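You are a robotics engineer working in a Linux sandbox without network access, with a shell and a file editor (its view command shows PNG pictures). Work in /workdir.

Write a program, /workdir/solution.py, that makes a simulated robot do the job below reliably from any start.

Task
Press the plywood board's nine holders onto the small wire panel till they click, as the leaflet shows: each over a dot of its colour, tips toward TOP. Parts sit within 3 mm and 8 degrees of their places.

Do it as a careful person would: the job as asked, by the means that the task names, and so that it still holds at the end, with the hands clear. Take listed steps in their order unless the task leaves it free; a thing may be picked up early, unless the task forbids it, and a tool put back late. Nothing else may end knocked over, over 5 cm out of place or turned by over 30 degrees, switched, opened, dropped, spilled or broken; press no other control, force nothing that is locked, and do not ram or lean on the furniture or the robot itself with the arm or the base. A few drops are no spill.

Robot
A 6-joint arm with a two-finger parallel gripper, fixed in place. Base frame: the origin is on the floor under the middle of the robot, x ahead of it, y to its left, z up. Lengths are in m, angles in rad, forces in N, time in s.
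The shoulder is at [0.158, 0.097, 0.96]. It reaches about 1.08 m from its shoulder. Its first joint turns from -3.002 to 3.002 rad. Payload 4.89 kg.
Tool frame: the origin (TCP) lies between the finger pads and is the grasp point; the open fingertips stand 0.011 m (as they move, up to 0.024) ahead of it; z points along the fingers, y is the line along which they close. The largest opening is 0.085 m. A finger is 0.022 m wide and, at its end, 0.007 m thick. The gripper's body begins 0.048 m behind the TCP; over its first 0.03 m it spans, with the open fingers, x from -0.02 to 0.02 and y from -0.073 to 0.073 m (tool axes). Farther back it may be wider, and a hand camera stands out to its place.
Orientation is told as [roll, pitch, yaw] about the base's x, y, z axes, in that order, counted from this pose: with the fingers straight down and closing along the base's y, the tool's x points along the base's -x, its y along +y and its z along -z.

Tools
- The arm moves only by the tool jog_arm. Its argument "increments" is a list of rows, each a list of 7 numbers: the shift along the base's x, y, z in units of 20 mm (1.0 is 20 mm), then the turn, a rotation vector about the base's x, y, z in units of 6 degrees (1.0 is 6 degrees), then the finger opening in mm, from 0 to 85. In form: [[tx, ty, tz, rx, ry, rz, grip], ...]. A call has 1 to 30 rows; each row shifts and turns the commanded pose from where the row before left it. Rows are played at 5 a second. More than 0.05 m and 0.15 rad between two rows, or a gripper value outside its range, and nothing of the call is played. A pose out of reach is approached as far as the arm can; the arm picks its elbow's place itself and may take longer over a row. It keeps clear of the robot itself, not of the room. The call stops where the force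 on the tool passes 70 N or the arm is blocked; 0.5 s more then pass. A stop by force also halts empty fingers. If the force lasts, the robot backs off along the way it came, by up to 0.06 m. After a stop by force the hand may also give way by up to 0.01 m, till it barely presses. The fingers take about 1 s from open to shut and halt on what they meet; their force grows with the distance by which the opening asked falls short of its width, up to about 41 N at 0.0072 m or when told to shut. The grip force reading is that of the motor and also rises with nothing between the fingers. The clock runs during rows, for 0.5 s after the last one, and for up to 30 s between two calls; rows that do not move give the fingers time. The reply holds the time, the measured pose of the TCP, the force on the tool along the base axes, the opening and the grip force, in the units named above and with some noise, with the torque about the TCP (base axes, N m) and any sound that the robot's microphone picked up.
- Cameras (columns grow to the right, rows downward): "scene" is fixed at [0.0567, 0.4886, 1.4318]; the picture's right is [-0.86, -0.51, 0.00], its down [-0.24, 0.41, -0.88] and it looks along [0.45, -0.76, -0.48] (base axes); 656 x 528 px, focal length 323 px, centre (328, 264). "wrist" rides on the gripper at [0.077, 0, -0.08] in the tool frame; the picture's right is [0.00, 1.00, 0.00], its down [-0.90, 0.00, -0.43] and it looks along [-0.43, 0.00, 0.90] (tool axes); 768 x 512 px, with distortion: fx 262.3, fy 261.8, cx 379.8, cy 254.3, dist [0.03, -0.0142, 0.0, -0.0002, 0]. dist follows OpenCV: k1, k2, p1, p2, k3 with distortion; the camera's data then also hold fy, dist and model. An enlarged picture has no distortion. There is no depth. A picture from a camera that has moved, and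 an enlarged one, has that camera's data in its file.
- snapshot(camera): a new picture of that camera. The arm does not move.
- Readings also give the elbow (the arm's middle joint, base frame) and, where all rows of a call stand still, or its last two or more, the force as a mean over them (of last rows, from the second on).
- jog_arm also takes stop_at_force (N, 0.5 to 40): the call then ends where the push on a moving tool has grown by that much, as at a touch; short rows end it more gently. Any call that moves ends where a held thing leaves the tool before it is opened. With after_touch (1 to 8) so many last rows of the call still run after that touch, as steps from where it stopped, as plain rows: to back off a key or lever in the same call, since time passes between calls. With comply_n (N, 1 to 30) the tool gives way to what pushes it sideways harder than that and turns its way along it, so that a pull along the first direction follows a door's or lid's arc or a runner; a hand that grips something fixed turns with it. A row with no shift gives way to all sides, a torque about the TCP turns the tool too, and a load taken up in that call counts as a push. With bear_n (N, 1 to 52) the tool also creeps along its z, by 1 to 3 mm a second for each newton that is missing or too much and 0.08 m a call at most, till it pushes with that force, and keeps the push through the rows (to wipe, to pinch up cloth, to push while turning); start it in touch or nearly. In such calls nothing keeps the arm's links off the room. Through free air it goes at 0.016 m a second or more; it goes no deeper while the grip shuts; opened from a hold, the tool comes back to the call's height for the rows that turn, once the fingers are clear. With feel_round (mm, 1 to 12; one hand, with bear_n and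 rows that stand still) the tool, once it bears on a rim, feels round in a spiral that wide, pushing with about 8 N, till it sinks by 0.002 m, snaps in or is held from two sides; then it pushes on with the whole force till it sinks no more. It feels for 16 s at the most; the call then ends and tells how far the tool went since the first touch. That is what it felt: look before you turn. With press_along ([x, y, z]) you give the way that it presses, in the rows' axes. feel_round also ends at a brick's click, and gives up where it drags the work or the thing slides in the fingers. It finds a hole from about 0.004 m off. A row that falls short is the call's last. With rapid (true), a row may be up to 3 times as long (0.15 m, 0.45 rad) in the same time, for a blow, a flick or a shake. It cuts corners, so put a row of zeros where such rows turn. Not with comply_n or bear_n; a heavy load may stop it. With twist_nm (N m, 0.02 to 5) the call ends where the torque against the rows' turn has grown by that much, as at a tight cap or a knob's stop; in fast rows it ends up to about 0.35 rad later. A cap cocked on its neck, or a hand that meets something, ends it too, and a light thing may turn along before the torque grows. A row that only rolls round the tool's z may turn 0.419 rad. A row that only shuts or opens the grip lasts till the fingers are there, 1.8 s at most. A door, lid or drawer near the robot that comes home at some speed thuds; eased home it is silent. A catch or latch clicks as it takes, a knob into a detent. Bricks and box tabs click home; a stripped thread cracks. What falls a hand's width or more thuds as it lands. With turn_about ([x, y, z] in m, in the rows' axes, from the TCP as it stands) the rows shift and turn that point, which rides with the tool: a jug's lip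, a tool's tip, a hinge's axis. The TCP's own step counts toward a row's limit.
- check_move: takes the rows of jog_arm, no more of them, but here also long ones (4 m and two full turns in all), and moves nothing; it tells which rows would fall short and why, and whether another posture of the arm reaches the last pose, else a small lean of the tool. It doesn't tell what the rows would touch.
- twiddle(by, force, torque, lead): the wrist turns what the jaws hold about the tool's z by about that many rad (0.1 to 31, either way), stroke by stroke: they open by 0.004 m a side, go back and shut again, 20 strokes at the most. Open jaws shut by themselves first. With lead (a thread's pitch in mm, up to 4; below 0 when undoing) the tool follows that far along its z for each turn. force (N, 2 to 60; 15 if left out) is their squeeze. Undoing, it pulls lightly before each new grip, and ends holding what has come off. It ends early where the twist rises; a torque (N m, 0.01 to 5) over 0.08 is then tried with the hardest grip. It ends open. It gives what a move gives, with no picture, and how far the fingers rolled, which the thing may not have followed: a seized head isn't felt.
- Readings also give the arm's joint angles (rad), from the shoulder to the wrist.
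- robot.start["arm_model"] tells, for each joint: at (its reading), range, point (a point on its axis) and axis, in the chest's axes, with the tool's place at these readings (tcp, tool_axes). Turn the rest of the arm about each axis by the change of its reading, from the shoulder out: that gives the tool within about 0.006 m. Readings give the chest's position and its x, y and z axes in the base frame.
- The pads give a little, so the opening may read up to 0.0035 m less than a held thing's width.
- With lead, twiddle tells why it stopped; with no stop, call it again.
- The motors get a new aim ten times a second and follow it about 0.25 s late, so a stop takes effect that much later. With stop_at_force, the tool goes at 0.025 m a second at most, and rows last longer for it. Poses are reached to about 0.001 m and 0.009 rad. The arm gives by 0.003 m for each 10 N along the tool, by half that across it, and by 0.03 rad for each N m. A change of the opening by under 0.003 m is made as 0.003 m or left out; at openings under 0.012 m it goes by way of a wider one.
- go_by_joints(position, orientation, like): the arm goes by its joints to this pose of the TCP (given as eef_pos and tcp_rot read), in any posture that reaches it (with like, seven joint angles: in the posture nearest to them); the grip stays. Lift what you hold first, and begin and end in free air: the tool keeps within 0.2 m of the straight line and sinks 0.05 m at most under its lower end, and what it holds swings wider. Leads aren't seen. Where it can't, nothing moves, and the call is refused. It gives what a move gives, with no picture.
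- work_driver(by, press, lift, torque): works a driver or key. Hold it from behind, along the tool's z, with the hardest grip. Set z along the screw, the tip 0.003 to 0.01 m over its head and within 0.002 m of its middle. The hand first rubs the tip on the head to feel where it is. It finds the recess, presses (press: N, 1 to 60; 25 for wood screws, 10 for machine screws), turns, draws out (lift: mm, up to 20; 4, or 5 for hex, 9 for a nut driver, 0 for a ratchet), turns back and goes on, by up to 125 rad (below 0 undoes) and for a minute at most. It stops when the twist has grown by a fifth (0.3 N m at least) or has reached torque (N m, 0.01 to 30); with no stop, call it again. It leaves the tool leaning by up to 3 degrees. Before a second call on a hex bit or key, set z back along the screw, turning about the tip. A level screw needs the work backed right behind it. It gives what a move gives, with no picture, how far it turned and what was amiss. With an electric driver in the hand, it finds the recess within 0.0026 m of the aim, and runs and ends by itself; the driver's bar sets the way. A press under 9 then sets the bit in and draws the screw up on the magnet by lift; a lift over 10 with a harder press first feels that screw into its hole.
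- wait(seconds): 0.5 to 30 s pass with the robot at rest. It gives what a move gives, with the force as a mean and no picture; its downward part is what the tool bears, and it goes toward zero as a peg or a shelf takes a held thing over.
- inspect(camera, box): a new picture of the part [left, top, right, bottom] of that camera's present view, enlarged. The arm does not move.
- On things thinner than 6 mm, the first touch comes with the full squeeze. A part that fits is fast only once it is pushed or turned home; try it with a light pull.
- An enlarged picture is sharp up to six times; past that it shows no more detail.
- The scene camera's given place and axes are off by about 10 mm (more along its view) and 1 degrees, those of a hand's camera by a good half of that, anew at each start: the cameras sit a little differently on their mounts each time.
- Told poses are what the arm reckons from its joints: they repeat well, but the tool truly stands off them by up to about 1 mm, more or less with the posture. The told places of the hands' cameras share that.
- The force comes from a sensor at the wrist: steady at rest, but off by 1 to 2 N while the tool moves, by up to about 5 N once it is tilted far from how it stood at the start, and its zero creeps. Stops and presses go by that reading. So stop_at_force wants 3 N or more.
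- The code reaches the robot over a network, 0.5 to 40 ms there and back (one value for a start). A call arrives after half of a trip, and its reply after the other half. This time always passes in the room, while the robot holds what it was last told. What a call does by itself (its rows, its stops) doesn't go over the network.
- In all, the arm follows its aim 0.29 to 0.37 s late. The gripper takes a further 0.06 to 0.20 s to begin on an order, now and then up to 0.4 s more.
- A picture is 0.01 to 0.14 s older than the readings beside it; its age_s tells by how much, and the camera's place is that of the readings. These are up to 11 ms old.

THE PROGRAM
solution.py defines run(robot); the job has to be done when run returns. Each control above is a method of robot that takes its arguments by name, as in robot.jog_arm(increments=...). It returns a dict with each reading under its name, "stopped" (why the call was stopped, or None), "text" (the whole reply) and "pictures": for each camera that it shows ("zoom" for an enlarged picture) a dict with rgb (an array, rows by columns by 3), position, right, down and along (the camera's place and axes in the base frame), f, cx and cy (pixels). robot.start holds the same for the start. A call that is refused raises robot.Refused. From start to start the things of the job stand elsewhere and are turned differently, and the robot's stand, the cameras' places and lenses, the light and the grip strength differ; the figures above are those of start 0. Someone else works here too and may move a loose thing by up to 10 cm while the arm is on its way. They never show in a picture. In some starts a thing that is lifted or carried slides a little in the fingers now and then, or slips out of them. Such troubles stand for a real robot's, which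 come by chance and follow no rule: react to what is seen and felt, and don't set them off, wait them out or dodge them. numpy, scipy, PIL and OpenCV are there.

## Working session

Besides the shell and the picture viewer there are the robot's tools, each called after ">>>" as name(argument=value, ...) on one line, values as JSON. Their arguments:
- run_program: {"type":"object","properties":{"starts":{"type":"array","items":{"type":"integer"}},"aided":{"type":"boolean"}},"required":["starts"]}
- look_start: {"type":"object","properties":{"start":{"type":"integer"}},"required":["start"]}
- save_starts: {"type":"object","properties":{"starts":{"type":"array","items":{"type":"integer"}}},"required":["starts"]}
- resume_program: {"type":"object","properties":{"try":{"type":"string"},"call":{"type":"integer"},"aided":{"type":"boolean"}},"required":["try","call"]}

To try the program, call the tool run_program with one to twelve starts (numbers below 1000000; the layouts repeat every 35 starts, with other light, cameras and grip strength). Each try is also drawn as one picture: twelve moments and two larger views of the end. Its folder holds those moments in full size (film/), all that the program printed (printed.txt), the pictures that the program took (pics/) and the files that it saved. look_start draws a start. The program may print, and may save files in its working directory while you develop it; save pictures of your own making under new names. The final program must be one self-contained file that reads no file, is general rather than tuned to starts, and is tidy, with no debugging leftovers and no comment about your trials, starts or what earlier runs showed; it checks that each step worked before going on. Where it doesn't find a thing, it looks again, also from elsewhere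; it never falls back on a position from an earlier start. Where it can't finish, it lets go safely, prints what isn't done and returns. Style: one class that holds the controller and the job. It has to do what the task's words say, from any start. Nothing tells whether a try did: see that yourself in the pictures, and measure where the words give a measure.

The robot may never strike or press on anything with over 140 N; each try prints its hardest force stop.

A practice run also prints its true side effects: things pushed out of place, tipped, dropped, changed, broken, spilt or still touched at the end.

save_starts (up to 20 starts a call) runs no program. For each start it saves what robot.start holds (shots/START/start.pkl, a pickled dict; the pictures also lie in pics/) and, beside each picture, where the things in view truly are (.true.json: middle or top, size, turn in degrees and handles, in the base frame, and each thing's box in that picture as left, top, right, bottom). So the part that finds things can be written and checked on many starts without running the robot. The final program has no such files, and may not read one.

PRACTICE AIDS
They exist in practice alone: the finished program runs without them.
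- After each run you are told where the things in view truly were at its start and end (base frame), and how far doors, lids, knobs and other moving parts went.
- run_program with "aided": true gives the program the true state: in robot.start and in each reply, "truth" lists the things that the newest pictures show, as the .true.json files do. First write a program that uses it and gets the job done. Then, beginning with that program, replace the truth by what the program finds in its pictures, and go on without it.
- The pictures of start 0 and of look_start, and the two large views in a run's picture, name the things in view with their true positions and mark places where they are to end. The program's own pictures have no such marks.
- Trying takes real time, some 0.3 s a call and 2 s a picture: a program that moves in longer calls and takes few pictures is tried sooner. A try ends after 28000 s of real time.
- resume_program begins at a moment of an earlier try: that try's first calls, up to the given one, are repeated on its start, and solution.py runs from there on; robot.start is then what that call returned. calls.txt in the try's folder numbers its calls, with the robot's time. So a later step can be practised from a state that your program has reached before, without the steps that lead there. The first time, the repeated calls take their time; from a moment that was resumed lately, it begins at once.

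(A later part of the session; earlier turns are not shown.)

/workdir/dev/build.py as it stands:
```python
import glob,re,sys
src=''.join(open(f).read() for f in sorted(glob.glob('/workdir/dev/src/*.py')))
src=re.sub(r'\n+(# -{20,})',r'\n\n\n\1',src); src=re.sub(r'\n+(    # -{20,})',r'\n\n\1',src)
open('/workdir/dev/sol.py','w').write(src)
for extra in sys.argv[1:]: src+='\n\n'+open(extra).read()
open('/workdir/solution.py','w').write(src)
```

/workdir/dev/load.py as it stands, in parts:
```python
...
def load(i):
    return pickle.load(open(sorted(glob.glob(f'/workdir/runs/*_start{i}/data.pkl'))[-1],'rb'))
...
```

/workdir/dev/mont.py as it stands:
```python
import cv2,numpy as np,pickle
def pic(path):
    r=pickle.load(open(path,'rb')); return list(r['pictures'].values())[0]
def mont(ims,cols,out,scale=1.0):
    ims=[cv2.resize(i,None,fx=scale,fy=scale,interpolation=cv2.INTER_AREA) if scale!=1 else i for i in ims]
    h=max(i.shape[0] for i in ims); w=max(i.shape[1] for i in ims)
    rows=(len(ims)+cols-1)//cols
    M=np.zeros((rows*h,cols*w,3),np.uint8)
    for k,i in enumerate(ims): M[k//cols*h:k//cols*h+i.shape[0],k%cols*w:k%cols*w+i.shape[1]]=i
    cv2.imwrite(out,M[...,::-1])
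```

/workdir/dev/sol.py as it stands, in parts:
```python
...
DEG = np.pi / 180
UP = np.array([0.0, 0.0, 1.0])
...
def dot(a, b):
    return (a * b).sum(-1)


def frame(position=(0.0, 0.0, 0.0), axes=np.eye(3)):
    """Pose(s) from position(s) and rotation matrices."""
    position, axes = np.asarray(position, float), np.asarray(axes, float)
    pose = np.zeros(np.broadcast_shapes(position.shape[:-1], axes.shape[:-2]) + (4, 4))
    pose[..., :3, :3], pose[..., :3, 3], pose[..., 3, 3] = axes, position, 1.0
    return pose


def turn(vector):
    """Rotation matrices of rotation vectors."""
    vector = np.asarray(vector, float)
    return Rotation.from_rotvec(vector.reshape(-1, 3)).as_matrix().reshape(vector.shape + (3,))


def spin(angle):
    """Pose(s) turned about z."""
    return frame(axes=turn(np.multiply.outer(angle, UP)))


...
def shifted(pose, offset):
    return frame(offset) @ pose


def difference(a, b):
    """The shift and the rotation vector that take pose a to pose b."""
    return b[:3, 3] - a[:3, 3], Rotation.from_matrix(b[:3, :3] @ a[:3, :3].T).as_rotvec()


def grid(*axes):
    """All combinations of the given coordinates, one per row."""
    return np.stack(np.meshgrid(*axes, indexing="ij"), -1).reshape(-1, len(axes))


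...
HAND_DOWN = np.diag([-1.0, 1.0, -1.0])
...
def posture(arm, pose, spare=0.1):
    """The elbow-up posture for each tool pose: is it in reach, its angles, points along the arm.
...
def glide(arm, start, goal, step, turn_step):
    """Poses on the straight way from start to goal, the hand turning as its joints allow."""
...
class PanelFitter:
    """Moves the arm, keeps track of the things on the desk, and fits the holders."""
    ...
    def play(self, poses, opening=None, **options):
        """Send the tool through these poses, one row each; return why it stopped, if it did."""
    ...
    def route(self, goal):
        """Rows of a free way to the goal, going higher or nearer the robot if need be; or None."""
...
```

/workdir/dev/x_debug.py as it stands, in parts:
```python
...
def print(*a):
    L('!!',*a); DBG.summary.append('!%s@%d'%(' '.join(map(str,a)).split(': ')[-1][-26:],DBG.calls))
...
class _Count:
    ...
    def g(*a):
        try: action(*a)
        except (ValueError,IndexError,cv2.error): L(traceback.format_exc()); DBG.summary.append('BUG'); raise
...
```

View /workdir/runs/026_start40/film.png

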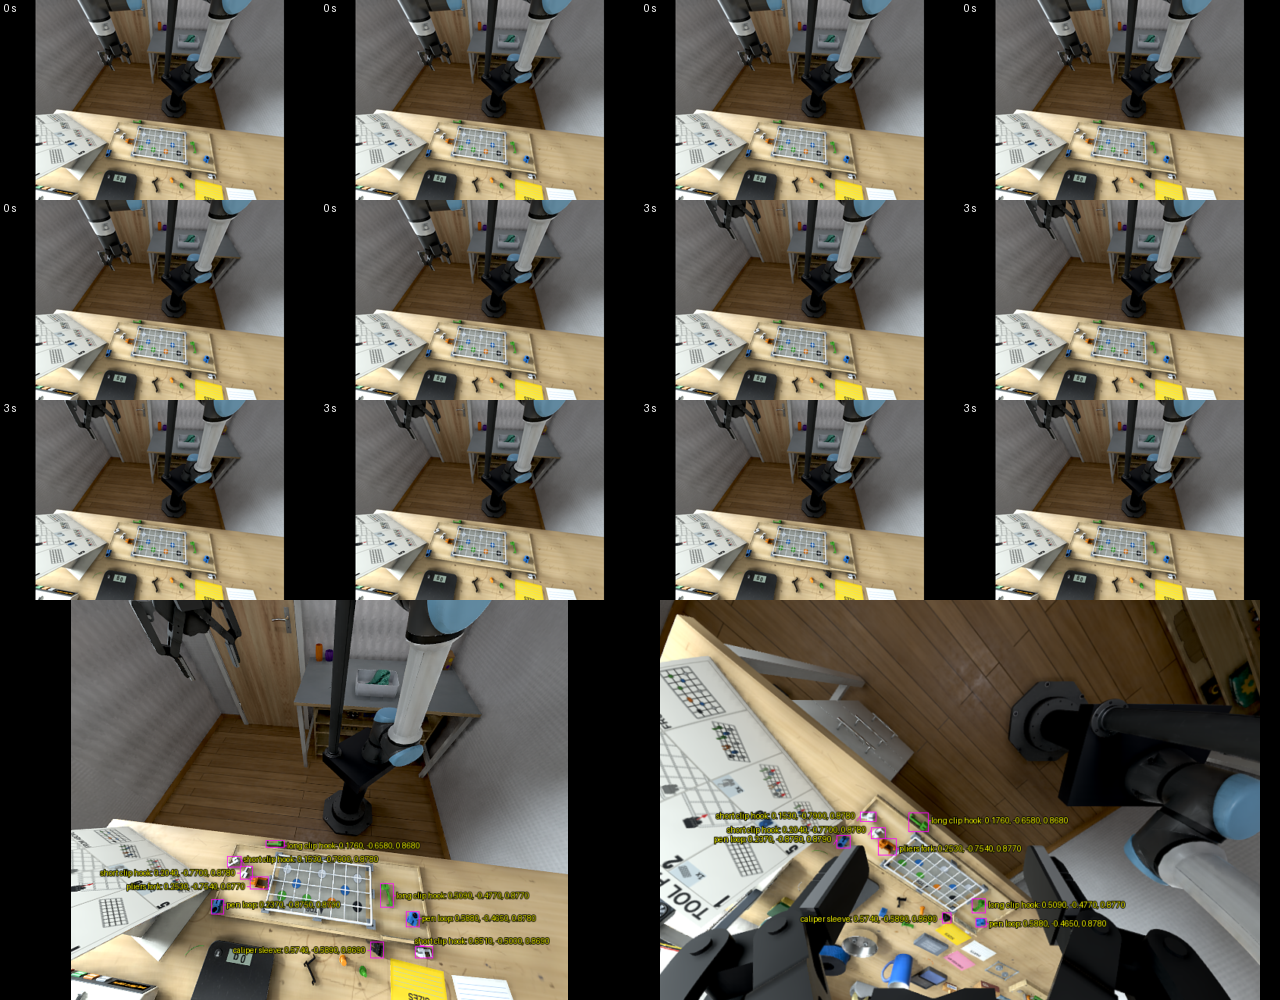

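```bash
cd /workdir; cat > /tmp/x.py <<'E'
def run(robot):
    f=PanelFitter(robot); o=f.pose[:3,3]-f.arm.shoulder; g=shifted(f.pose,UP*max(0,.33-o[2]))
    print(robot.check_move(increments=[[0,0,(g[2,3]-f.pose[2,3])/.02,0,0,0,85]])['text'][:600])
    for k in range(2):
        f.play(f.route(g)); print(g[:3,3],f.reply['text'][:700])
E
python3 dev/build.py /tmp/x.py
```

```text
(no output)
```

>>> run_program(starts=[40], aided=true)

```text
start 40: the program ran to its end; ended at 2 s after 3 calls; force stops 0; side effects: none; picture: runs/028_start40/film.png
truly, at the start (base frame, m): caliper sleeve middle [0.574, -0.589, 0.869], turned 121.0 degrees; pliers fork middle [0.253, -0.754, 0.877], turned 133.0 degrees; long clip hook middle [0.509, -0.477, 0.877], turned -29.0 degrees; long clip hook middle [0.176, -0.658, 0.868], turned -130.0 degrees; pen loop middle [0.237, -0.875, 0.879], turned 50.0 degrees; pen loop middle [0.588, -0.465, 0.878], turned -166.0 degrees; short clip hook middle [0.651, -0.5, 0.869], turned 53.0 degrees; short clip hook middle [0.204, -0.77, 0.878], turned 123.0 degrees; short clip hook middle [0.153, -0.79, 0.878], turned -94.0 degrees
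truly, at the end (base frame, m): caliper sleeve middle [0.574, -0.589, 0.869], turned 121.0 degrees; pliers fork middle [0.253, -0.754, 0.877], turned 133.0 degrees; long clip hook middle [0.509, -0.477, 0.877], turned -29.0 degrees; long clip hook middle [0.176, -0.658, 0.868], turned -130.0 degrees; pen loop middle [0.237, -0.875, 0.879], turned 50.0 degrees; pen loop middle [0.588, -0.465, 0.878], turned -166.0 degrees; short clip hook middle [0.651, -0.5, 0.869], turned 53.0 degrees; short clip hook middle [0.204, -0.77, 0.878], turned 123.0 degrees; short clip hook middle [0.153, -0.79, 0.878], turned -94.0 degrees
would fall short: row 1 (row 1: the arm would meet the robot's body; short by 0.01 m and 0.0 rad; no clear posture reaches the last pose from here; it does with the tool turned by [0.0, 0.262, 0.0] rad about the base axes)
[-0.0499 -0.558   1.29  ] clock: 1.5
eef_pos: [-0.0495, -0.5578, 1.2805]
tcp_rot: [0.0, 0.002, 0.002]
wrist_force: [0.0, 0.8, -0.6]
torque: [-0.11, 0.01, 0.0]
finger_gap: 0.0852
finger_force: 0.1
joint angles: [-2.002, 0.209, 0.0, 0.977, 1.189, 1.571, -2.004]
elbow: [0.0291, -0.0832, 1.3759]
out of reach, approached as far as the arm can: row 4 (row 4: the arm would meet the robot's body; short by 0.01 m and 0.0 rad)
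joints allow a turn about the tool's z of: [5.061, -1.047]
chest position: [-0.0001, -0.0001, 0.96]
chest axes: [[1.0, 0.0, 0.0], [0.0, 1.0, 0.0], [0.0, 0.0, 1.0]]
[-0.0499 -0.558   1.29  ] clock: 2.4
eef_pos: [-0.0496, -0.5579, 1.2803]
tcp_rot: [0.0, 0.0, 0.002]
wrist_force: [0.1, 0.5, -0.4]
torque: [-0.06, 0.01, 0.0]
finger_gap: 0.0852
finger_force: 0.1
joint angles: [-2.002, 0.211, 0.0, 0.977, 1.187, 1.571, -2.004]
elbow: [0.0291, -0.0838, 1.3758]
out of reach, approached as far as the arm can: row 1 (row 1: the arm would meet the robot's body; short by 0.01 m and 0.0 rad)
joints allow a turn about the tool's z of: [5.061, -1.047]
chest position: [-0.0001, -0.0001, 0.96]
chest axes: [[1.0, 0.0, 0.0], [0.0, 1.0, 0.0], [0.0, 0.0, 1.0]]
```

```bash
cd /workdir; python3 - <<'E'
import glob,json,re
import numpy as np
seen={}
for p in glob.glob('runs/*/pics/000_scene.json')+glob.glob('shots/*/pics/000_scene.json'):
    s=int(re.search(r'(?:start|shots/)(\d+)',p).group(1)); seen[s]=json.load(open(p))
print(seen[40].keys())
for s in sorted(seen):
    d=seen[s]; print(s,np.round(d['position'],2),np.round(d['along'],2))
E
grep -l "fell short" runs/*/log.txt | xargs grep -c "fell short"
```

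```text
dict_keys(['position', 'right', 'down', 'along', 'f', 'cx', 'cy', 'age_s'])
0 [0.06 0.49 1.43] [ 0.45 -0.76 -0.48]
1 [0.06 0.64 1.59] [ 0.83 -0.4  -0.39]
2 [ 0.06 -0.5   1.43] [ 0.84  0.26 -0.47]
3 [ 0.22 -0.64  1.43] [ 0.23  0.8  -0.55]
4 [0.41 0.64 1.42] [ 0.44 -0.67 -0.6 ]
5 [ 0.22 -0.65  1.58] [-0.17  0.03 -0.99]
6 [0.23 0.64 1.43] [ 0.63 -0.61 -0.48]
7 [ 0.41 -0.64  1.44] [ 0.65  0.72 -0.25]
8 [0.06 0.64 1.42] [ 0.67 -0.68 -0.3 ]
9 [ 0.06 -0.64  1.44] [ 0.72  0.69 -0.08]
10 [ 0.23 -0.64  1.59] [ 0.45  0.56 -0.7 ]
11 [ 0.4  -0.64  1.43] [ 0.28  0.84 -0.47]
12 [0.22 0.64 1.43] [ 0.2  -0.79 -0.58]
13 [ 0.05 -0.64  1.43] [ 0.32  0.71 -0.63]
14 [0.41 0.64 1.43] [ 0.35 -0.62 -0.7 ]
15 [ 0.4  -0.64  1.43] [ 0.1   0.84 -0.53]
16 [ 0.23 -0.64  1.44] [ 0.42  0.87 -0.25]
17 [ 0.06 -0.49  1.43] [ 0.76  0.51 -0.4 ]
18 [0.23 0.64 1.42] [ 0.8  -0.46 -0.38]
19 [ 0.41 -0.49  1.59] [ 0.54  0.59 -0.61]
35 [0.4  0.64 1.43] [ 0.19 -0.74 -0.64]
37 [ 0.06 -0.49  1.43] [ 0.4   0.68 -0.62]
39 [ 0.06 -0.49  1.42] [ 0.64  0.64 -0.43]
40 [ 0.39 -0.65  1.43] [-0.41  0.32 -0.86]
45 [ 0.06 -0.64  1.44] [ 0.78  0.58 -0.24]
50 [0.06 0.49 1.43] [ 0.61 -0.39 -0.69]
75 [ 0.05 -0.64  1.59] [ 0.17  0.35 -0.92]
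3
```

View /workdir/runs/026_start40/pics/000_scene.png

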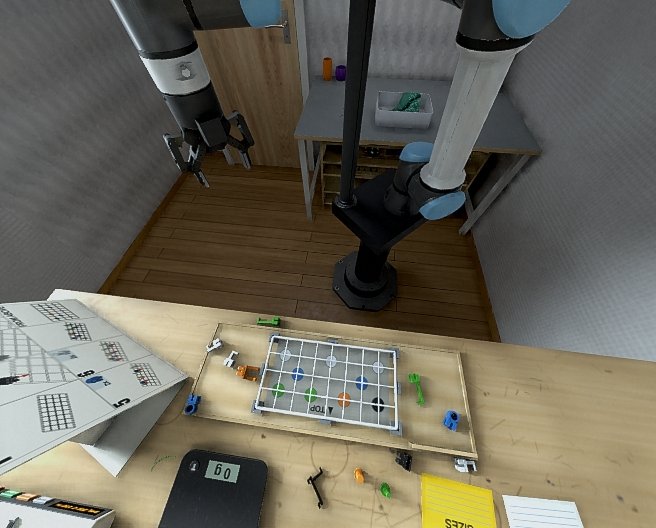

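```bash
cd /workdir; cat > /tmp/x.py <<'E'
def run(robot):
    f=PanelFitter(robot); log=open('map.txt','w')
    r=robot.check_move(increments=[[0,0,8,0,0,0,85]]); print({k:str(v)[:90] for k,v in r.items()})
    r=robot.check_move(increments=[[0,0,1,0,0,0,85]]); print({k:str(v)[:90] for k,v in r.items()})
    h0=np.arctan2(*(f.pose[:3,3]-f.arm.shoulder)[1::-1])
    for z in (1.0,1.2,1.3,1.4):
        for rad in (0.4,0.55,0.7):
            line=''
            for h in np.arange(-150,151,15)*DEG:
                g=frame(f.arm.shoulder*[1,1,0])@spin(h)@frame([rad,0,z],HAND_DOWN)
                hs=np.linspace(h0,h,6); ps=[f.pose]+[frame(f.arm.shoulder*[1,1,0])@spin(a)@frame([.55,0,1.1],HAND_DOWN) for a in hs]+[g]
                rows=[[*map(float,s/.02),*map(float,t/(6*DEG)),85] for s,t in (difference(a,b) for a,b in zip(ps,ps[1:]))]
                try: t=robot.check_move(increments=rows)['text']
                except robot.Refused as e: t='REF '+str(e)
                print(z,rad,round(h/DEG),t[:300],file=log)
                line+='R' if t.startswith('REF') else 'B' if 'body' in t else 'x' if 'would fall short' in t else '.'
            print(z,rad,line)
E
python3 dev/build.py /tmp/x.py
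```

```text
(no output)
```

>>> run_program(starts=[40,35], aided=true)

```text
start 40: the program ran to its end; ended at 10 s after 254 calls; force stops 0; side effects: none; picture: runs/029_start40/film.png
truly, at the start (base frame, m): caliper sleeve middle [0.574, -0.589, 0.869], turned 121.0 degrees; pliers fork middle [0.253, -0.754, 0.877], turned 133.0 degrees; long clip hook middle [0.509, -0.477, 0.877], turned -29.0 degrees; long clip hook middle [0.176, -0.658, 0.868], turned -130.0 degrees; pen loop middle [0.237, -0.875, 0.879], turned 50.0 degrees; pen loop middle [0.588, -0.465, 0.878], turned -166.0 degrees; short clip hook middle [0.651, -0.5, 0.869], turned 53.0 degrees; short clip hook middle [0.204, -0.77, 0.878], turned 123.0 degrees; short clip hook middle [0.153, -0.79, 0.878], turned -94.0 degrees
truly, at the end (base frame, m): caliper sleeve middle [0.574, -0.589, 0.869], turned 121.0 degrees; pliers fork middle [0.253, -0.754, 0.877], turned 133.0 degrees; long clip hook middle [0.509, -0.477, 0.877], turned -29.0 degrees; long clip hook middle [0.176, -0.658, 0.868], turned -130.0 degrees; pen loop middle [0.237, -0.875, 0.879], turned 50.0 degrees; pen loop middle [0.588, -0.465, 0.878], turned -166.0 degrees; short clip hook middle [0.651, -0.5, 0.869], turned 53.0 degrees; short clip hook middle [0.204, -0.77, 0.878], turned 123.0 degrees; short clip hook middle [0.153, -0.79, 0.878], turned -94.0 degrees
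{'stopped': 'None', 'text': "would fall short: row 1 (row 1: the arm would meet the robot's body; short by 0.014 m and ", 'would fall short': "row 1 (row 1: the arm would meet the robot's body; short by 0.014 m and 0.0 rad; no clear ", 'truth': "[{'name': 'caliper sleeve', 'centre': [0.574, -0.589, 0.869], 'size': [0.024, 0.018, 0.025", 'pictures': '{}'}
{'stopped': 'None', 'text': 'every row is in reach', 'every row is in reach': '', 'truth': "[{'name': 'caliper sleeve', 'centre': [0.574, -0.589, 0.869], 'size': [0.024, 0.018, 0.025", 'pictures': '{}'}
1.0 0.4 BBBBBBBBBBBBBBBBBBBBB
1.0 0.55 BBBBBBBBBBBBBBBBBBBBB
1.0 0.7 BBBBBBBBBBBBBBBBBBBBB
1.2 0.4 BBBBBBBBBBBBBBBBBBBBB
1.2 0.55 BBBBBBBBBBBBBBBBBBBBB
1.2 0.7 BBBBBBBBBBBBBBBBBBBBB
1.3 0.4 BBBBBBBBBBBBBBBBBBBBB
1.3 0.55 BBBBBBBBBBBBBBBBBBBBB
1.3 0.7 BBBBBBBBBBBBBBBBBBBBB
1.4 0.4 BBBBBBBBBBBBBBBBBBBBB
1.4 0.55 BBBBBBBBBBBBBBBBBBBBB
1.4 0.7 BBBBBBBBBBBBBBBBBBBBB

start 35: the program ran to its end; ended at 8 s after 254 calls; force stops 0; side effects: none; picture: runs/029_start35/film.png
truly, at the start (base frame, m): caliper sleeve middle [0.725, 0.212, 0.878], turned -104.0 degrees; pliers fork middle [0.638, -0.12, 0.872], turned 10.0 degrees; long clip hook middle [0.82, 0.208, 0.877], turned -120.0 degrees; long clip hook middle [0.688, -0.316, 0.873], turned -25.0 degrees; pen loop middle [0.76, -0.215, 0.878], turned 79.0 degrees; pen loop middle [0.867, 0.192, 0.869], turned 169.0 degrees; short clip hook middle [0.867, 0.157, 0.869], turned 91.0 degrees; short clip hook middle [0.867, -0.214, 0.869], turned 85.0 degrees; short clip hook middle [0.715, -0.282, 0.878], turned 116.0 degrees; small wire panel middle [0.751, -0.02, 0.879], turned -90.0 degrees; tool panel project board middle [0.755, -0.02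, 0.876], turned -90.0 degrees; thick printed peg middle [0.905, 0.055, 0.875], turned -90.0 degrees; printed peg middle [0.92, 0.105, 0.875], turned -90.0 degrees; printed hook middle [0.931, -0.016, 0.864], turned -140.0 degrees
truly, at the end (base frame, m): caliper sleeve middle [0.725, 0.212, 0.878], turned -104.0 degrees; pliers fork middle [0.638, -0.12, 0.872], turned 10.0 degrees; long clip hook middle [0.82, 0.208, 0.877], turned -120.0 degrees; long clip hook middle [0.688, -0.316, 0.873], turned -25.0 degrees; pen loop middle [0.76, -0.215, 0.878], turned 79.0 degrees; pen loop middle [0.867, 0.192, 0.869], turned 169.0 degrees; short clip hook middle [0.867, 0.157, 0.869], turned 91.0 degrees; short clip hook middle [0.867, -0.214, 0.869], turned 85.0 degrees; short clip hook middle [0.715, -0.282, 0.878], turned 116.0 degrees; small wire panel middle [0.751, -0.02, 0.879], turned -90.0 degrees; tool panel project board middle [0.755, -0.02, 0.876], turned -90.0 degrees; thick printed peg middle [0.905, 0.055, 0.875], turned -90.0 degrees; printed peg middle [0.92, 0.105, 0.875], turned -90.0 degrees; printed hook middle [0.931, -0.016, 0.864], turned -140.0 degrees
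{'stopped': 'None', 'text': 'every row is in reach', 'every row is in reach': '', 'truth': "[{'name': 'caliper sleeve', 'centre': [0.725, 0.212, 0.878], 'size': [0.024, 0.018, 0.025]", 'pictures': '{}'}
{'stopped': 'None', 'text': 'every row is in reach', 'every row is in reach': '', 'truth': "[{'name': 'caliper sleeve', 'centre': [0.725, 0.212, 0.878], 'size': [0.024, 0.018, 0.025]", 'pictures': '{}'}
1.0 0.4 BBBBB............BBBB
1.0 0.55 BBBB................B
1.0 0.7 BBBB................B
1.2 0.4 BBBBB............BBBB
1.2 0.55 BBBB................B
1.2 0.7 BBBB................B
1.3 0.4 BBBBBB............BBB
1.3 0.55 BBBBB...............B
1.3 0.7 BBBBxxxxxxxxxxxxxxxxB
1.4 0.4 BBBBBB.............BB
1.4 0.55 BBBBB...............B
1.4 0.7 BBBBxxxxxxxxxxxxxxxxB
```

```bash
cd /workdir
cat > /tmp/x.py <<'E'
import pickle
def run(robot):
    f=PanelFitter(robot); rng=np.random.default_rng(1); out=[]
    print({k:(list(v) if isinstance(v,dict) else '') for k,v in robot.start.items() if k not in ('truth',)})
    h0=np.arctan2(*(f.pose[:3,3]-f.arm.shoulder)[1::-1]); base=frame(f.arm.shoulder*[1,1,0])
    while len(out)<700:
        side=-1 if len(out)%4 else 1
        h=side*rng.uniform(60,125 if side<0 else 160)*DEG; ln=rng.uniform(0,60)*DEG; az=rng.uniform(-np.pi,np.pi)
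        g=base@spin(h)@frame([rng.uniform(.35,.9),0,rng.uniform(.9,1.35)],turn(ln*np.array([np.cos(az),np.sin(az),0]))@turn(rng.uniform(-2,2)*UP)@HAND_DOWN)
        via=base@spin(side*65*DEG)@frame([.6,0,1.15],HAND_DOWN)
        mid=base@spin(side*10*DEG)@frame([.6,0,1.15],HAND_DOWN)
        rows=glide(f.arm,via,g,.08,.3)
        if not posture(f.arm,rows)[0].all() or len(rows)>26: continue
        ps=[f.pose,mid,via,*rows]
        try: t=robot.check_move(increments=[[*map(float,s/.02),*map(float,w/(6*DEG)),85] for s,w in (difference(a,b) for a,b in zip(ps,ps[1:]))])['text']
        except robot.Refused as e: continue
        out.append((np.array(ps),t))
    pickle.dump((vars(f.arm),out),open('map.pkl','wb')); print(sum('body' in t for _,t in out),sum('would fall' in t for _,t in out))
E
python3 dev/build.py /tmp/x.py
```

```text
(no output)
```

>>> run_program(starts=[35,39], aided=true)

```text
start 35: the program ran to its end; ended at 23 s after 700 calls; force stops 0; side effects: none; picture: runs/030_start35/film.png
truly, at the start (base frame, m): caliper sleeve middle [0.725, 0.212, 0.878], turned -104.0 degrees; pliers fork middle [0.638, -0.12, 0.872], turned 10.0 degrees; long clip hook middle [0.82, 0.208, 0.877], turned -120.0 degrees; long clip hook middle [0.688, -0.316, 0.873], turned -25.0 degrees; pen loop middle [0.76, -0.215, 0.878], turned 79.0 degrees; pen loop middle [0.867, 0.192, 0.869], turned 169.0 degrees; short clip hook middle [0.867, 0.157, 0.869], turned 91.0 degrees; short clip hook middle [0.867, -0.214, 0.869], turned 85.0 degrees; short clip hook middle [0.715, -0.282, 0.878], turned 116.0 degrees; small wire panel middle [0.751, -0.02, 0.879], turned -90.0 degrees; tool panel project board middle [0.755, -0.02, 0.876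], turned -90.0 degrees; thick printed peg middle [0.905, 0.055, 0.875], turned -90.0 degrees; printed peg middle [0.92, 0.105, 0.875], turned -90.0 degrees; printed hook middle [0.931, -0.016, 0.864], turned -140.0 degrees
truly, at the end (base frame, m): caliper sleeve middle [0.725, 0.212, 0.878], turned -104.0 degrees; pliers fork middle [0.638, -0.12, 0.872], turned 10.0 degrees; long clip hook middle [0.82, 0.208, 0.877], turned -120.0 degrees; long clip hook middle [0.688, -0.316, 0.873], turned -25.0 degrees; pen loop middle [0.76, -0.215, 0.878], turned 79.0 degrees; pen loop middle [0.867, 0.192, 0.869], turned 169.0 degrees; short clip hook middle [0.867, 0.157, 0.869], turned 91.0 degrees; short clip hook middle [0.867, -0.214, 0.869], turned 85.0 degrees; short clip hook middle [0.715, -0.282, 0.878], turned 116.0 degrees; small wire panel middle [0.751, -0.02, 0.879], turned -90.0 degrees; tool panel project board middle [0.755, -0.02, 0.876], turned -90.0 degrees; thick printed peg middle [0.905, 0.055, 0.875], turned -90.0 degrees; printed peg middle [0.92, 0.105, 0.875], turned -90.0 degrees; printed hook middle [0.931, -0.016, 0.864], turned -140.0 degrees
{'stopped': '', 'text': '', 'clock': '', 'eef_pos': '', 'tcp_rot': '', 'wrist_force': '', 'torque': '', 'finger_gap': '', 'finger_force': '', 'joint angles': '', 'elbow': '', 'chest position': '', 'chest axes': '', 'pictures': ['scene', 'wrist'], 'arm_model': ['at', 'range', 'point', 'axis', 'slides', 'tcp', 'tool_axes']}
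254 254

start 39: the program ran to its end; ended at 14 s after 700 calls; force stops 0; side effects: none; picture: runs/030_start39/film.png
truly, at the start (base frame, m): caliper sleeve middle [0.927, 0.298, 0.869], turned -123.0 degrees; pliers fork middle [0.772, -0.144, 0.878], turned -55.0 degrees; long clip hook middle [0.69, 0.319, 0.874], turned -180.0 degrees; long clip hook middle [0.743, -0.103, 0.877], turned -177.0 degrees; pen loop middle [0.823, -0.14, 0.878], turned 38.0 degrees; pen loop middle [0.7, 0.444, 0.869], turned 160.0 degrees; short clip hook middle [0.814, 0.317, 0.878], turned -35.0 degrees; short clip hook middle [0.785, -0.049, 0.878], turned 71.0 degrees; short clip hook middle [0.805, -0.102, 0.885], turned 0.0 degrees
truly, at the end (base frame, m): caliper sleeve middle [0.927, 0.298, 0.869], turned -123.0 degrees; pliers fork middle [0.772, -0.144, 0.878], turned -55.0 degrees; long clip hook middle [0.69, 0.319, 0.874], turned -180.0 degrees; long clip hook middle [0.743, -0.103, 0.877], turned -177.0 degrees; pen loop middle [0.823, -0.14, 0.878], turned 38.0 degrees; pen loop middle [0.7, 0.444, 0.869], turned 160.0 degrees; short clip hook middle [0.814, 0.317, 0.878], turned -35.0 degrees; short clip hook middle [0.785, -0.049, 0.878], turned 71.0 degrees; short clip hook middle [0.805, -0.102, 0.885], turned 0.0 degrees
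{'stopped': '', 'text': '', 'clock': '', 'eef_pos': '', 'tcp_rot': '', 'wrist_force': '', 'torque': '', 'finger_gap': '', 'finger_force': '', 'joint angles': '', 'elbow': '', 'chest position': '', 'chest axes': '', 'pictures': ['scene', 'wrist'], 'arm_model': ['at', 'range', 'point', 'axis', 'slides', 'tcp', 'tool_axes']}
251 251
```

```bash
cd /workdir/dev; export OMP_NUM_THREADS=1 PYTHONPATH=.:$PYTHONPATH; cat > t_mast.py <<'E'
from load import *
import re
for run in ('030_start35','030_start39'):
    arm,out=pickle.load(open(f'/workdir/runs/{run}/map.pkl','rb')); arm=Record(**arm)
    P,Y=[],[]
    for ps,t in out:
        m=re.match(r'would fall short: rows? (\d+)',t)
        if m:
            k=int(m.group(1))
            if k<3: continue
            P.append(ps[k]); Y.append(1)
            if k>3: P.append(ps[k-1]); Y.append(0)
        else: P.append(ps[-1]); Y.append(0)
    P,Y=np.array(P),np.array(Y); ok,ang,pts=posture(arm,P)
    print(run,len(P),Y.sum(),[t[:150] for _,t in out if 'fall' in t][:2])
    h=np.degrees(ang[:,0]); 
    for lo,hi in ((-180,0),(0,180)):
        s=(h>lo)&(h<hi); print(' blocked heading',np.percentile(h[s&(Y==1)],[0,5,25,50,75,95,100]).round(),'free',np.percentile(h[s&(Y==0)],[0,5,25,50,75,95,100]).round())
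    # post fit: forearm line = points 5..13, others
    best=[]
    for x,y in grid(np.arange(-.3,.2,.01),np.arange(-.35,.35,.01)):
        d=np.linalg.norm(pts[...,:2]-[x,y],axis=-1).min(1); s=h<0
        o=np.argsort(d[s]); yy=Y[s][o]; err=np.cumsum(1-yy)+(yy.sum()-np.cumsum(yy)); k=err.argmin(); best.append((err[k],x,y,d[s][o][k]))
    print(np.array(sorted(best)[:5]))
    pickle.dump((P,Y,vars(arm)),open(f'/tmp/{run}.pkl','wb'))
E
python3 t_mast.py
```

```text
030_start35 954 254 ["would fall short: row 6, 7, 8 (row 6: the arm would meet the robot's body; short by 0.038 m and 0.07 rad; no clear posture reaches the last pose from ", "would fall short: row 7, 8, 9 (row 7: the arm would meet the robot's body; short by 0.066 m and 0.14 rad; another posture of the arm reaches the last "]
 blocked heading [-127. -123. -118. -115. -111. -101.  -83.] free [-119. -114. -108. -101.  -89.  -72.  -56.]
 blocked heading [ 58.  71.  83.  94. 126. 131. 134.] free [ 36.  50.  68.  81. 103. 122. 126.]
[[85.   -0.21 -0.17  0.17]
 [86.   -0.3  -0.11  0.28]
 [86.   -0.28 -0.13  0.25]
 [86.   -0.27 -0.14  0.24]
 [86.   -0.27 -0.13  0.25]]
030_start39 951 251 ["would fall short: row 6, 7, 8 (row 6: the arm would meet the robot's body; short by 0.04 m and 0.07 rad; no clear posture reaches the last pose from h", "would fall short: row 7, 8, 9 (row 7: the arm would meet the robot's body; short by 0.068 m and 0.14 rad; another posture of the arm reaches the last "]
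 blocked heading [-127. -123. -119. -115. -112.  -98.  -83.] free [-119. -114. -108. -102.  -88.  -72.  -56.]
 blocked heading [ 58.  71.  83.  94. 126. 131. 134.] free [ 36.  50.  68.  81. 103. 122. 126.]
[[77.   -0.21 -0.17  0.17]
 [78.   -0.3  -0.11  0.28]
 [78.   -0.29 -0.11  0.27]
 [78.   -0.28 -0.13  0.25]
 [78.   -0.27 -0.14  0.24]]
```

```bash
cd /workdir/dev; export OMP_NUM_THREADS=1 PYTHONPATH=.:$PYTHONPATH; cat > /tmp/t.py <<'E'
from load import *
P,Y,arm=pickle.load(open('/tmp/030_start35.pkl','rb')); arm=Record(**arm)
ok,ang,pts=posture(arm,P); h=ang[:,0]; ahead=np.stack([np.cos(h),np.sin(h),0*h],-1); left=np.cross(UP,ahead)
elbow=pts[:,-1]-arm.shoulder; eo=dot(elbow,ahead); fe=pts[:,5]-arm.shoulder; fo=dot(fe,ahead)
def seg(m,side,a,b):
    u,v=ahead[:,:2]@m,left[:,:2]@m
    return np.hypot(v-side,u-np.clip(u,np.minimum(a,b),np.maximum(a,b)))
best=[]
for x,y in grid(np.arange(-.35,.1,.005),np.arange(-.35,.35,.005)):
    m=np.array([x,y]); du=seg(m,.137,0*eo,eo); df=seg(m,.007,eo,fo)
    for extra in (-.02,0,.02):
        d=np.minimum(du,df+extra); o=np.argsort(d); yy=Y[o]; err=np.cumsum(1-yy)+(yy.sum()-np.cumsum(yy)); k=err.argmin(); best.append((err[k],x,y,d[o][k],extra))
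np.set_printoptions(precision=3); print(np.array(sorted(best)[:8]))
import matplotlib; matplotlib.use('Agg'); import matplotlib.pyplot as plt
fig,ax=plt.subplots(1,2,figsize=(12,5))
ax[0].scatter(np.degrees(h),eo,c=Y,s=8,cmap='coolwarm'); ax[1].scatter(np.degrees(h),pts[:,5,2],c=Y,s=8,cmap='coolwarm'); plt.savefig('/workdir/v/mast.png',dpi=80)
E
python3 /tmp/t.py
```

```text
[[110.     -0.155  -0.135   0.07   -0.02 ]
 [110.     -0.15   -0.165   0.094   0.02 ]
 [111.     -0.165  -0.17    0.105   0.02 ]
 [111.     -0.16   -0.17    0.101   0.02 ]
 [111.     -0.15   -0.15    0.079   0.   ]
 [111.     -0.15   -0.135   0.067  -0.02 ]
 [111.     -0.14   -0.13    0.059  -0.02 ]
 [112.     -0.17   -0.155   0.096   0.   ]]Traceback (most recent call last):
  File "/tmp/t.py", line 14, in <module>
    import matplotlib; matplotlib.use('Agg'); import matplotlib.pyplot as plt
    ^^^^^^^^^^^^^^^^^
ModuleNotFoundError: No module named 'matplotlib'
```

```bash
cd /workdir/dev; export OMP_NUM_THREADS=1 PYTHONPATH=.:$PYTHONPATH; cat > /tmp/t.py <<'E'
from load import *
P,Y,arm=pickle.load(open('/tmp/030_start35.pkl','rb')); arm=Record(**arm)
ok,ang,pts=posture(arm,P); h=ang[:,0]; ahead=np.stack([np.cos(h),np.sin(h),0*h],-1); left=np.cross(UP,ahead)
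elbow=pts[:,-1]-arm.shoulder; eo=dot(elbow,ahead); fe=pts[:,5]-arm.shoulder; fo=dot(fe,ahead)
im=np.full((800,1200,3),255,np.uint8)
for k,(v,lo,hi) in enumerate(((eo,-.3,.45),(pts[:,5,2],.9,1.8))):
    for hh,vv,y in zip(np.degrees(h),v,Y): cv2.circle(im,(int(600+hh*4),int(400*(k+1)-(vv-lo)/(hi-lo)*400)),3,(0,0,255) if y else (0,160,0),-1)
    for t in np.arange(-.3,1.8,.1):
        if lo<t<hi: cv2.putText(im,'%.1f'%t,(590,int(400*(k+1)-(t-lo)/(hi-lo)*400)),0,.4,(0,0,0))
for a in range(-135,140,15): cv2.line(im,(600+4*a,0),(600+4*a,800),(220,220,220)); cv2.putText(im,str(a),(590+4*a,12),0,.4,(0,0,0))
cv2.imwrite('/workdir/v/mast.png',im)
E
python3 /tmp/t.py
```

```text
(no output)
```

View /workdir/v/mast.png

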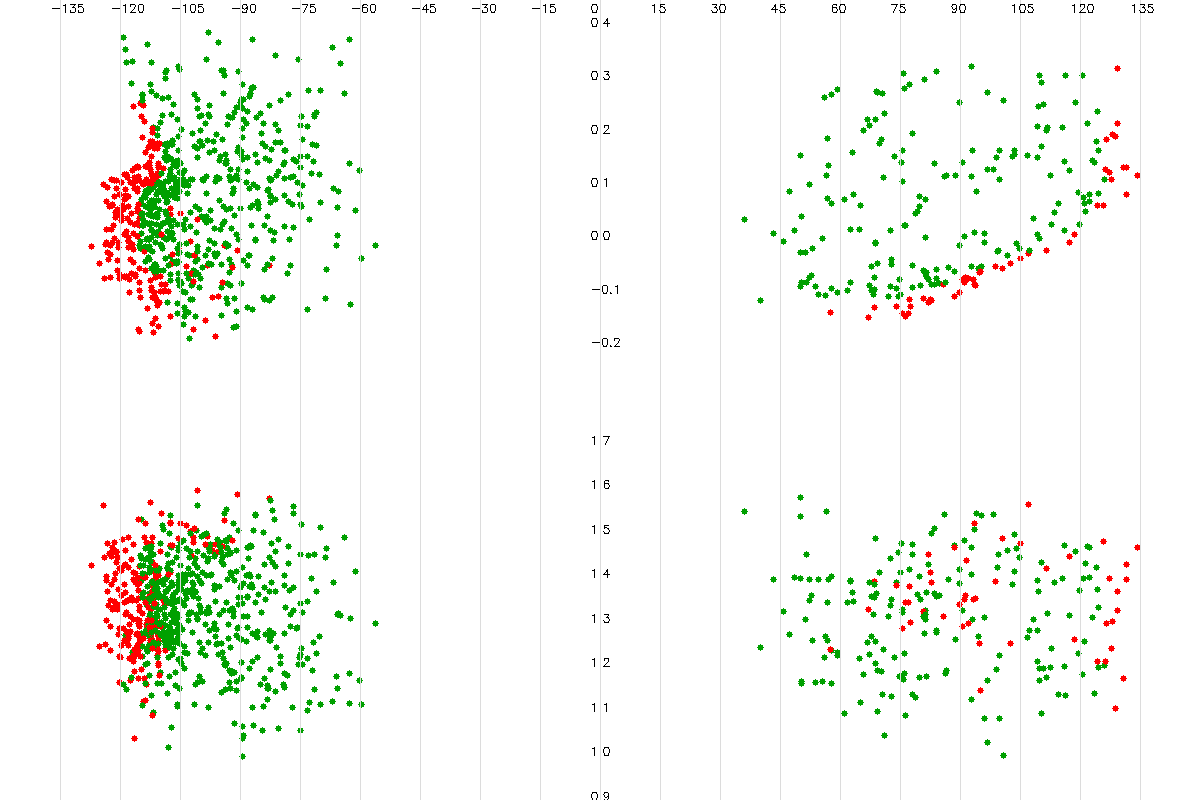

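```bash
cd /workdir/dev; export OMP_NUM_THREADS=1 PYTHONPATH=.:$PYTHONPATH; cat > /tmp/t.py <<'E'
from load import *
np.set_printoptions(precision=3)
for run in ('030_start35','030_start39'):
    P,Y,arm=pickle.load(open(f'/tmp/{run}.pkl','rb')); arm=Record(**arm)
    ok,ang,pts=posture(arm,P); h=np.degrees(ang[:,0])
    s=(h<0)&(h>-108)
    print(run,s.sum(),Y[s].sum())
    if run.endswith('35'):
        for k in np.flatnonzero(s&(Y==1)): print(round(h[k]),'tcp',P[k,:3,3],'wrist',pts[k,3],'fore',pts[k,5],'elbow',pts[k,-1],np.degrees(ang[k,1:3]).round())
    best=[]
    for c in grid(np.arange(-.4,.3,.02),np.arange(-.7,0,.02),np.arange(1.3,1.9,.02)):
        d=np.linalg.norm(pts[s]-c,axis=-1).min(1); o=np.argsort(d); yy=Y[s][o]; err=np.cumsum(1-yy)+(yy.sum()-np.cumsum(yy)); k=err.argmin(); best.append((err[k],*c,d[o][k]))
    print(np.array(sorted(best)[:5]))
E
python3 /tmp/t.py
```

```text
030_start35 410 25
-83 tcp [ 0.245 -0.384  1.343] wrist [ 0.227 -0.252  1.578] fore [ 0.077 -0.291  1.579] elbow [0.054 0.048 1.382] [-3. 90.]
-96 tcp [ 0.132 -0.385  1.292] wrist [ 0.175 -0.184  1.468] fore [ 0.02  -0.186  1.476] elbow [0.079 0.179 1.345] [-23.  95.]
-99 tcp [ 0.021 -0.418  1.339] wrist [ 0.161 -0.224  1.465] fore [ 0.006 -0.218  1.475] elbow [0.083 0.148 1.358] [-30. 117.]
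-92 tcp [ 0.064 -0.507  1.33 ] wrist [ 0.183 -0.314  1.476] fore [ 0.029 -0.327  1.484] elbow [0.062 0.051 1.382] [-24. 118.]
-97 tcp [ 0.13  -0.49   1.298] wrist [ 0.163 -0.27   1.451] fore [ 0.008 -0.269  1.461] elbow [0.073 0.108 1.371] [-29.  91.]
-91 tcp [ 0.222 -0.323  1.327] wrist [ 0.191 -0.3    1.594] fore [ 0.036 -0.317  1.587] elbow [0.06  0.019 1.385] [22. 82.]
-102 tcp [ 0.16  -0.439  1.251] wrist [ 0.116 -0.373  1.509] fore [-0.039 -0.359  1.503] elbow [0.06  0.002 1.385] [15. 76.]
-107 tcp [ 0.055 -0.522  1.278] wrist [ 0.07  -0.416  1.526] fore [-0.083 -0.388  1.525] elbow [ 0.046 -0.046  1.382] [ 3. 86.]
-101 tcp [ 0.123 -0.439  1.339] wrist [ 0.128 -0.367  1.599] fore [-0.028 -0.358  1.595] elbow [ 0.053 -0.037  1.383] [11. 88.]
-98 tcp [ 0.296 -0.43   1.296] wrist [ 0.15  -0.323  1.497] fore [-0.006 -0.321  1.493] elbow [0.067 0.048 1.382] [10. 49.]
-102 tcp [ 0.128 -0.543  1.28 ] wrist [ 0.127 -0.326  1.441] fore [-0.028 -0.311  1.45 ] elbow [0.073 0.062 1.38 ] [-26.  79.]
-103 tcp [ 0.109 -0.449  1.279] wrist [ 0.122 -0.32   1.517] fore [-0.033 -0.304  1.517] elbow [0.072 0.049 1.382] [-2. 86.]
-102 tcp [ 0.177 -0.392  1.294] wrist [ 0.155 -0.202  1.485] fore [ 0.001 -0.19   1.49 ] elbow [0.094 0.165 1.35 ] [-17.  76.]
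-105 tcp [ 0.061 -0.478  1.245] wrist [ 0.098 -0.365  1.487] fore [-0.056 -0.343  1.487] elbow [0.064 0.016 1.385] [ 0. 91.]
-105 tcp [ 0.003 -0.434  1.273] wrist [ 0.088 -0.419  1.529] fore [-0.066 -0.398  1.522] elbow [ 0.047 -0.049  1.382] [ 20. 109.]
-107 tcp [ 0.118 -0.491  1.246] wrist [ 0.094 -0.341  1.47 ] fore [-0.059 -0.314  1.472] elbow [0.074 0.044 1.383] [-4. 74.]
-107 tcp [ 0.028 -0.537  1.278] wrist [ 0.067 -0.426  1.522] fore [-0.086 -0.4    1.521] elbow [ 0.042 -0.056  1.381] [ 1. 91.]
-95 tcp [ 0.097 -0.481  1.298] wrist [ 0.17  -0.27   1.451] fore [ 0.015 -0.274  1.46 ] elbow [0.07  0.105 1.372] [-28. 103.]
-94 tcp [ 0.114 -0.396  1.274] wrist [ 0.171 -0.343  1.533] fore [ 0.016 -0.352  1.528] elbow [0.061 0.011 1.385] [ 15. 103.]
-94 tcp [ 0.142 -0.435  1.241] wrist [ 0.172 -0.291  1.468] fore [ 0.017 -0.298  1.47 ] elbow [0.066 0.08  1.377] [-6. 94.]
-101 tcp [ 0.099 -0.369  1.25 ] wrist [ 0.127 -0.344  1.517] fore [-0.027 -0.332  1.51 ] elbow [0.066 0.028 1.384] [20. 95.]
-107 tcp [ 0.142 -0.449  1.218] wrist [ 0.121 -0.256  1.405] fore [-0.032 -0.229  1.411] elbow [0.103 0.137 1.36 ] [-16.  71.]
-102 tcp [ 0.074 -0.459  1.262] wrist [ 0.134 -0.303  1.474] fore [-0.021 -0.291  1.478] elbow [0.076 0.076 1.378] [-11.  97.]
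-107 tcp [-0.029 -0.487  1.263] wrist [ 0.09  -0.359  1.47 ] fore [-0.063 -0.333  1.473] elbow [0.068 0.026 1.384] [-10. 109.]
-108 tcp [ 0.093 -0.523  1.241] wrist [ 0.103 -0.303  1.398] fore [-0.05  -0.273  1.407] elbow [0.09  0.092 1.374] [-26.  76.]
[[ 7.    -0.3   -0.02   1.88   0.568]
 [ 7.    -0.28  -0.02   1.84   0.527]
 [ 7.    -0.28  -0.02   1.86   0.541]
 [ 7.    -0.28  -0.02   1.88   0.556]
 [ 7.    -0.26  -0.1    1.86   0.5  ]]
030_start39 400 18
[[ 6.    -0.06  -0.02   1.56   0.194]
 [ 6.    -0.06  -0.02   1.58   0.209]
 [ 6.    -0.06  -0.02   1.6    0.225]
 [ 6.    -0.06  -0.02   1.62   0.242]
 [ 6.    -0.04  -0.02   1.5    0.137]]
```

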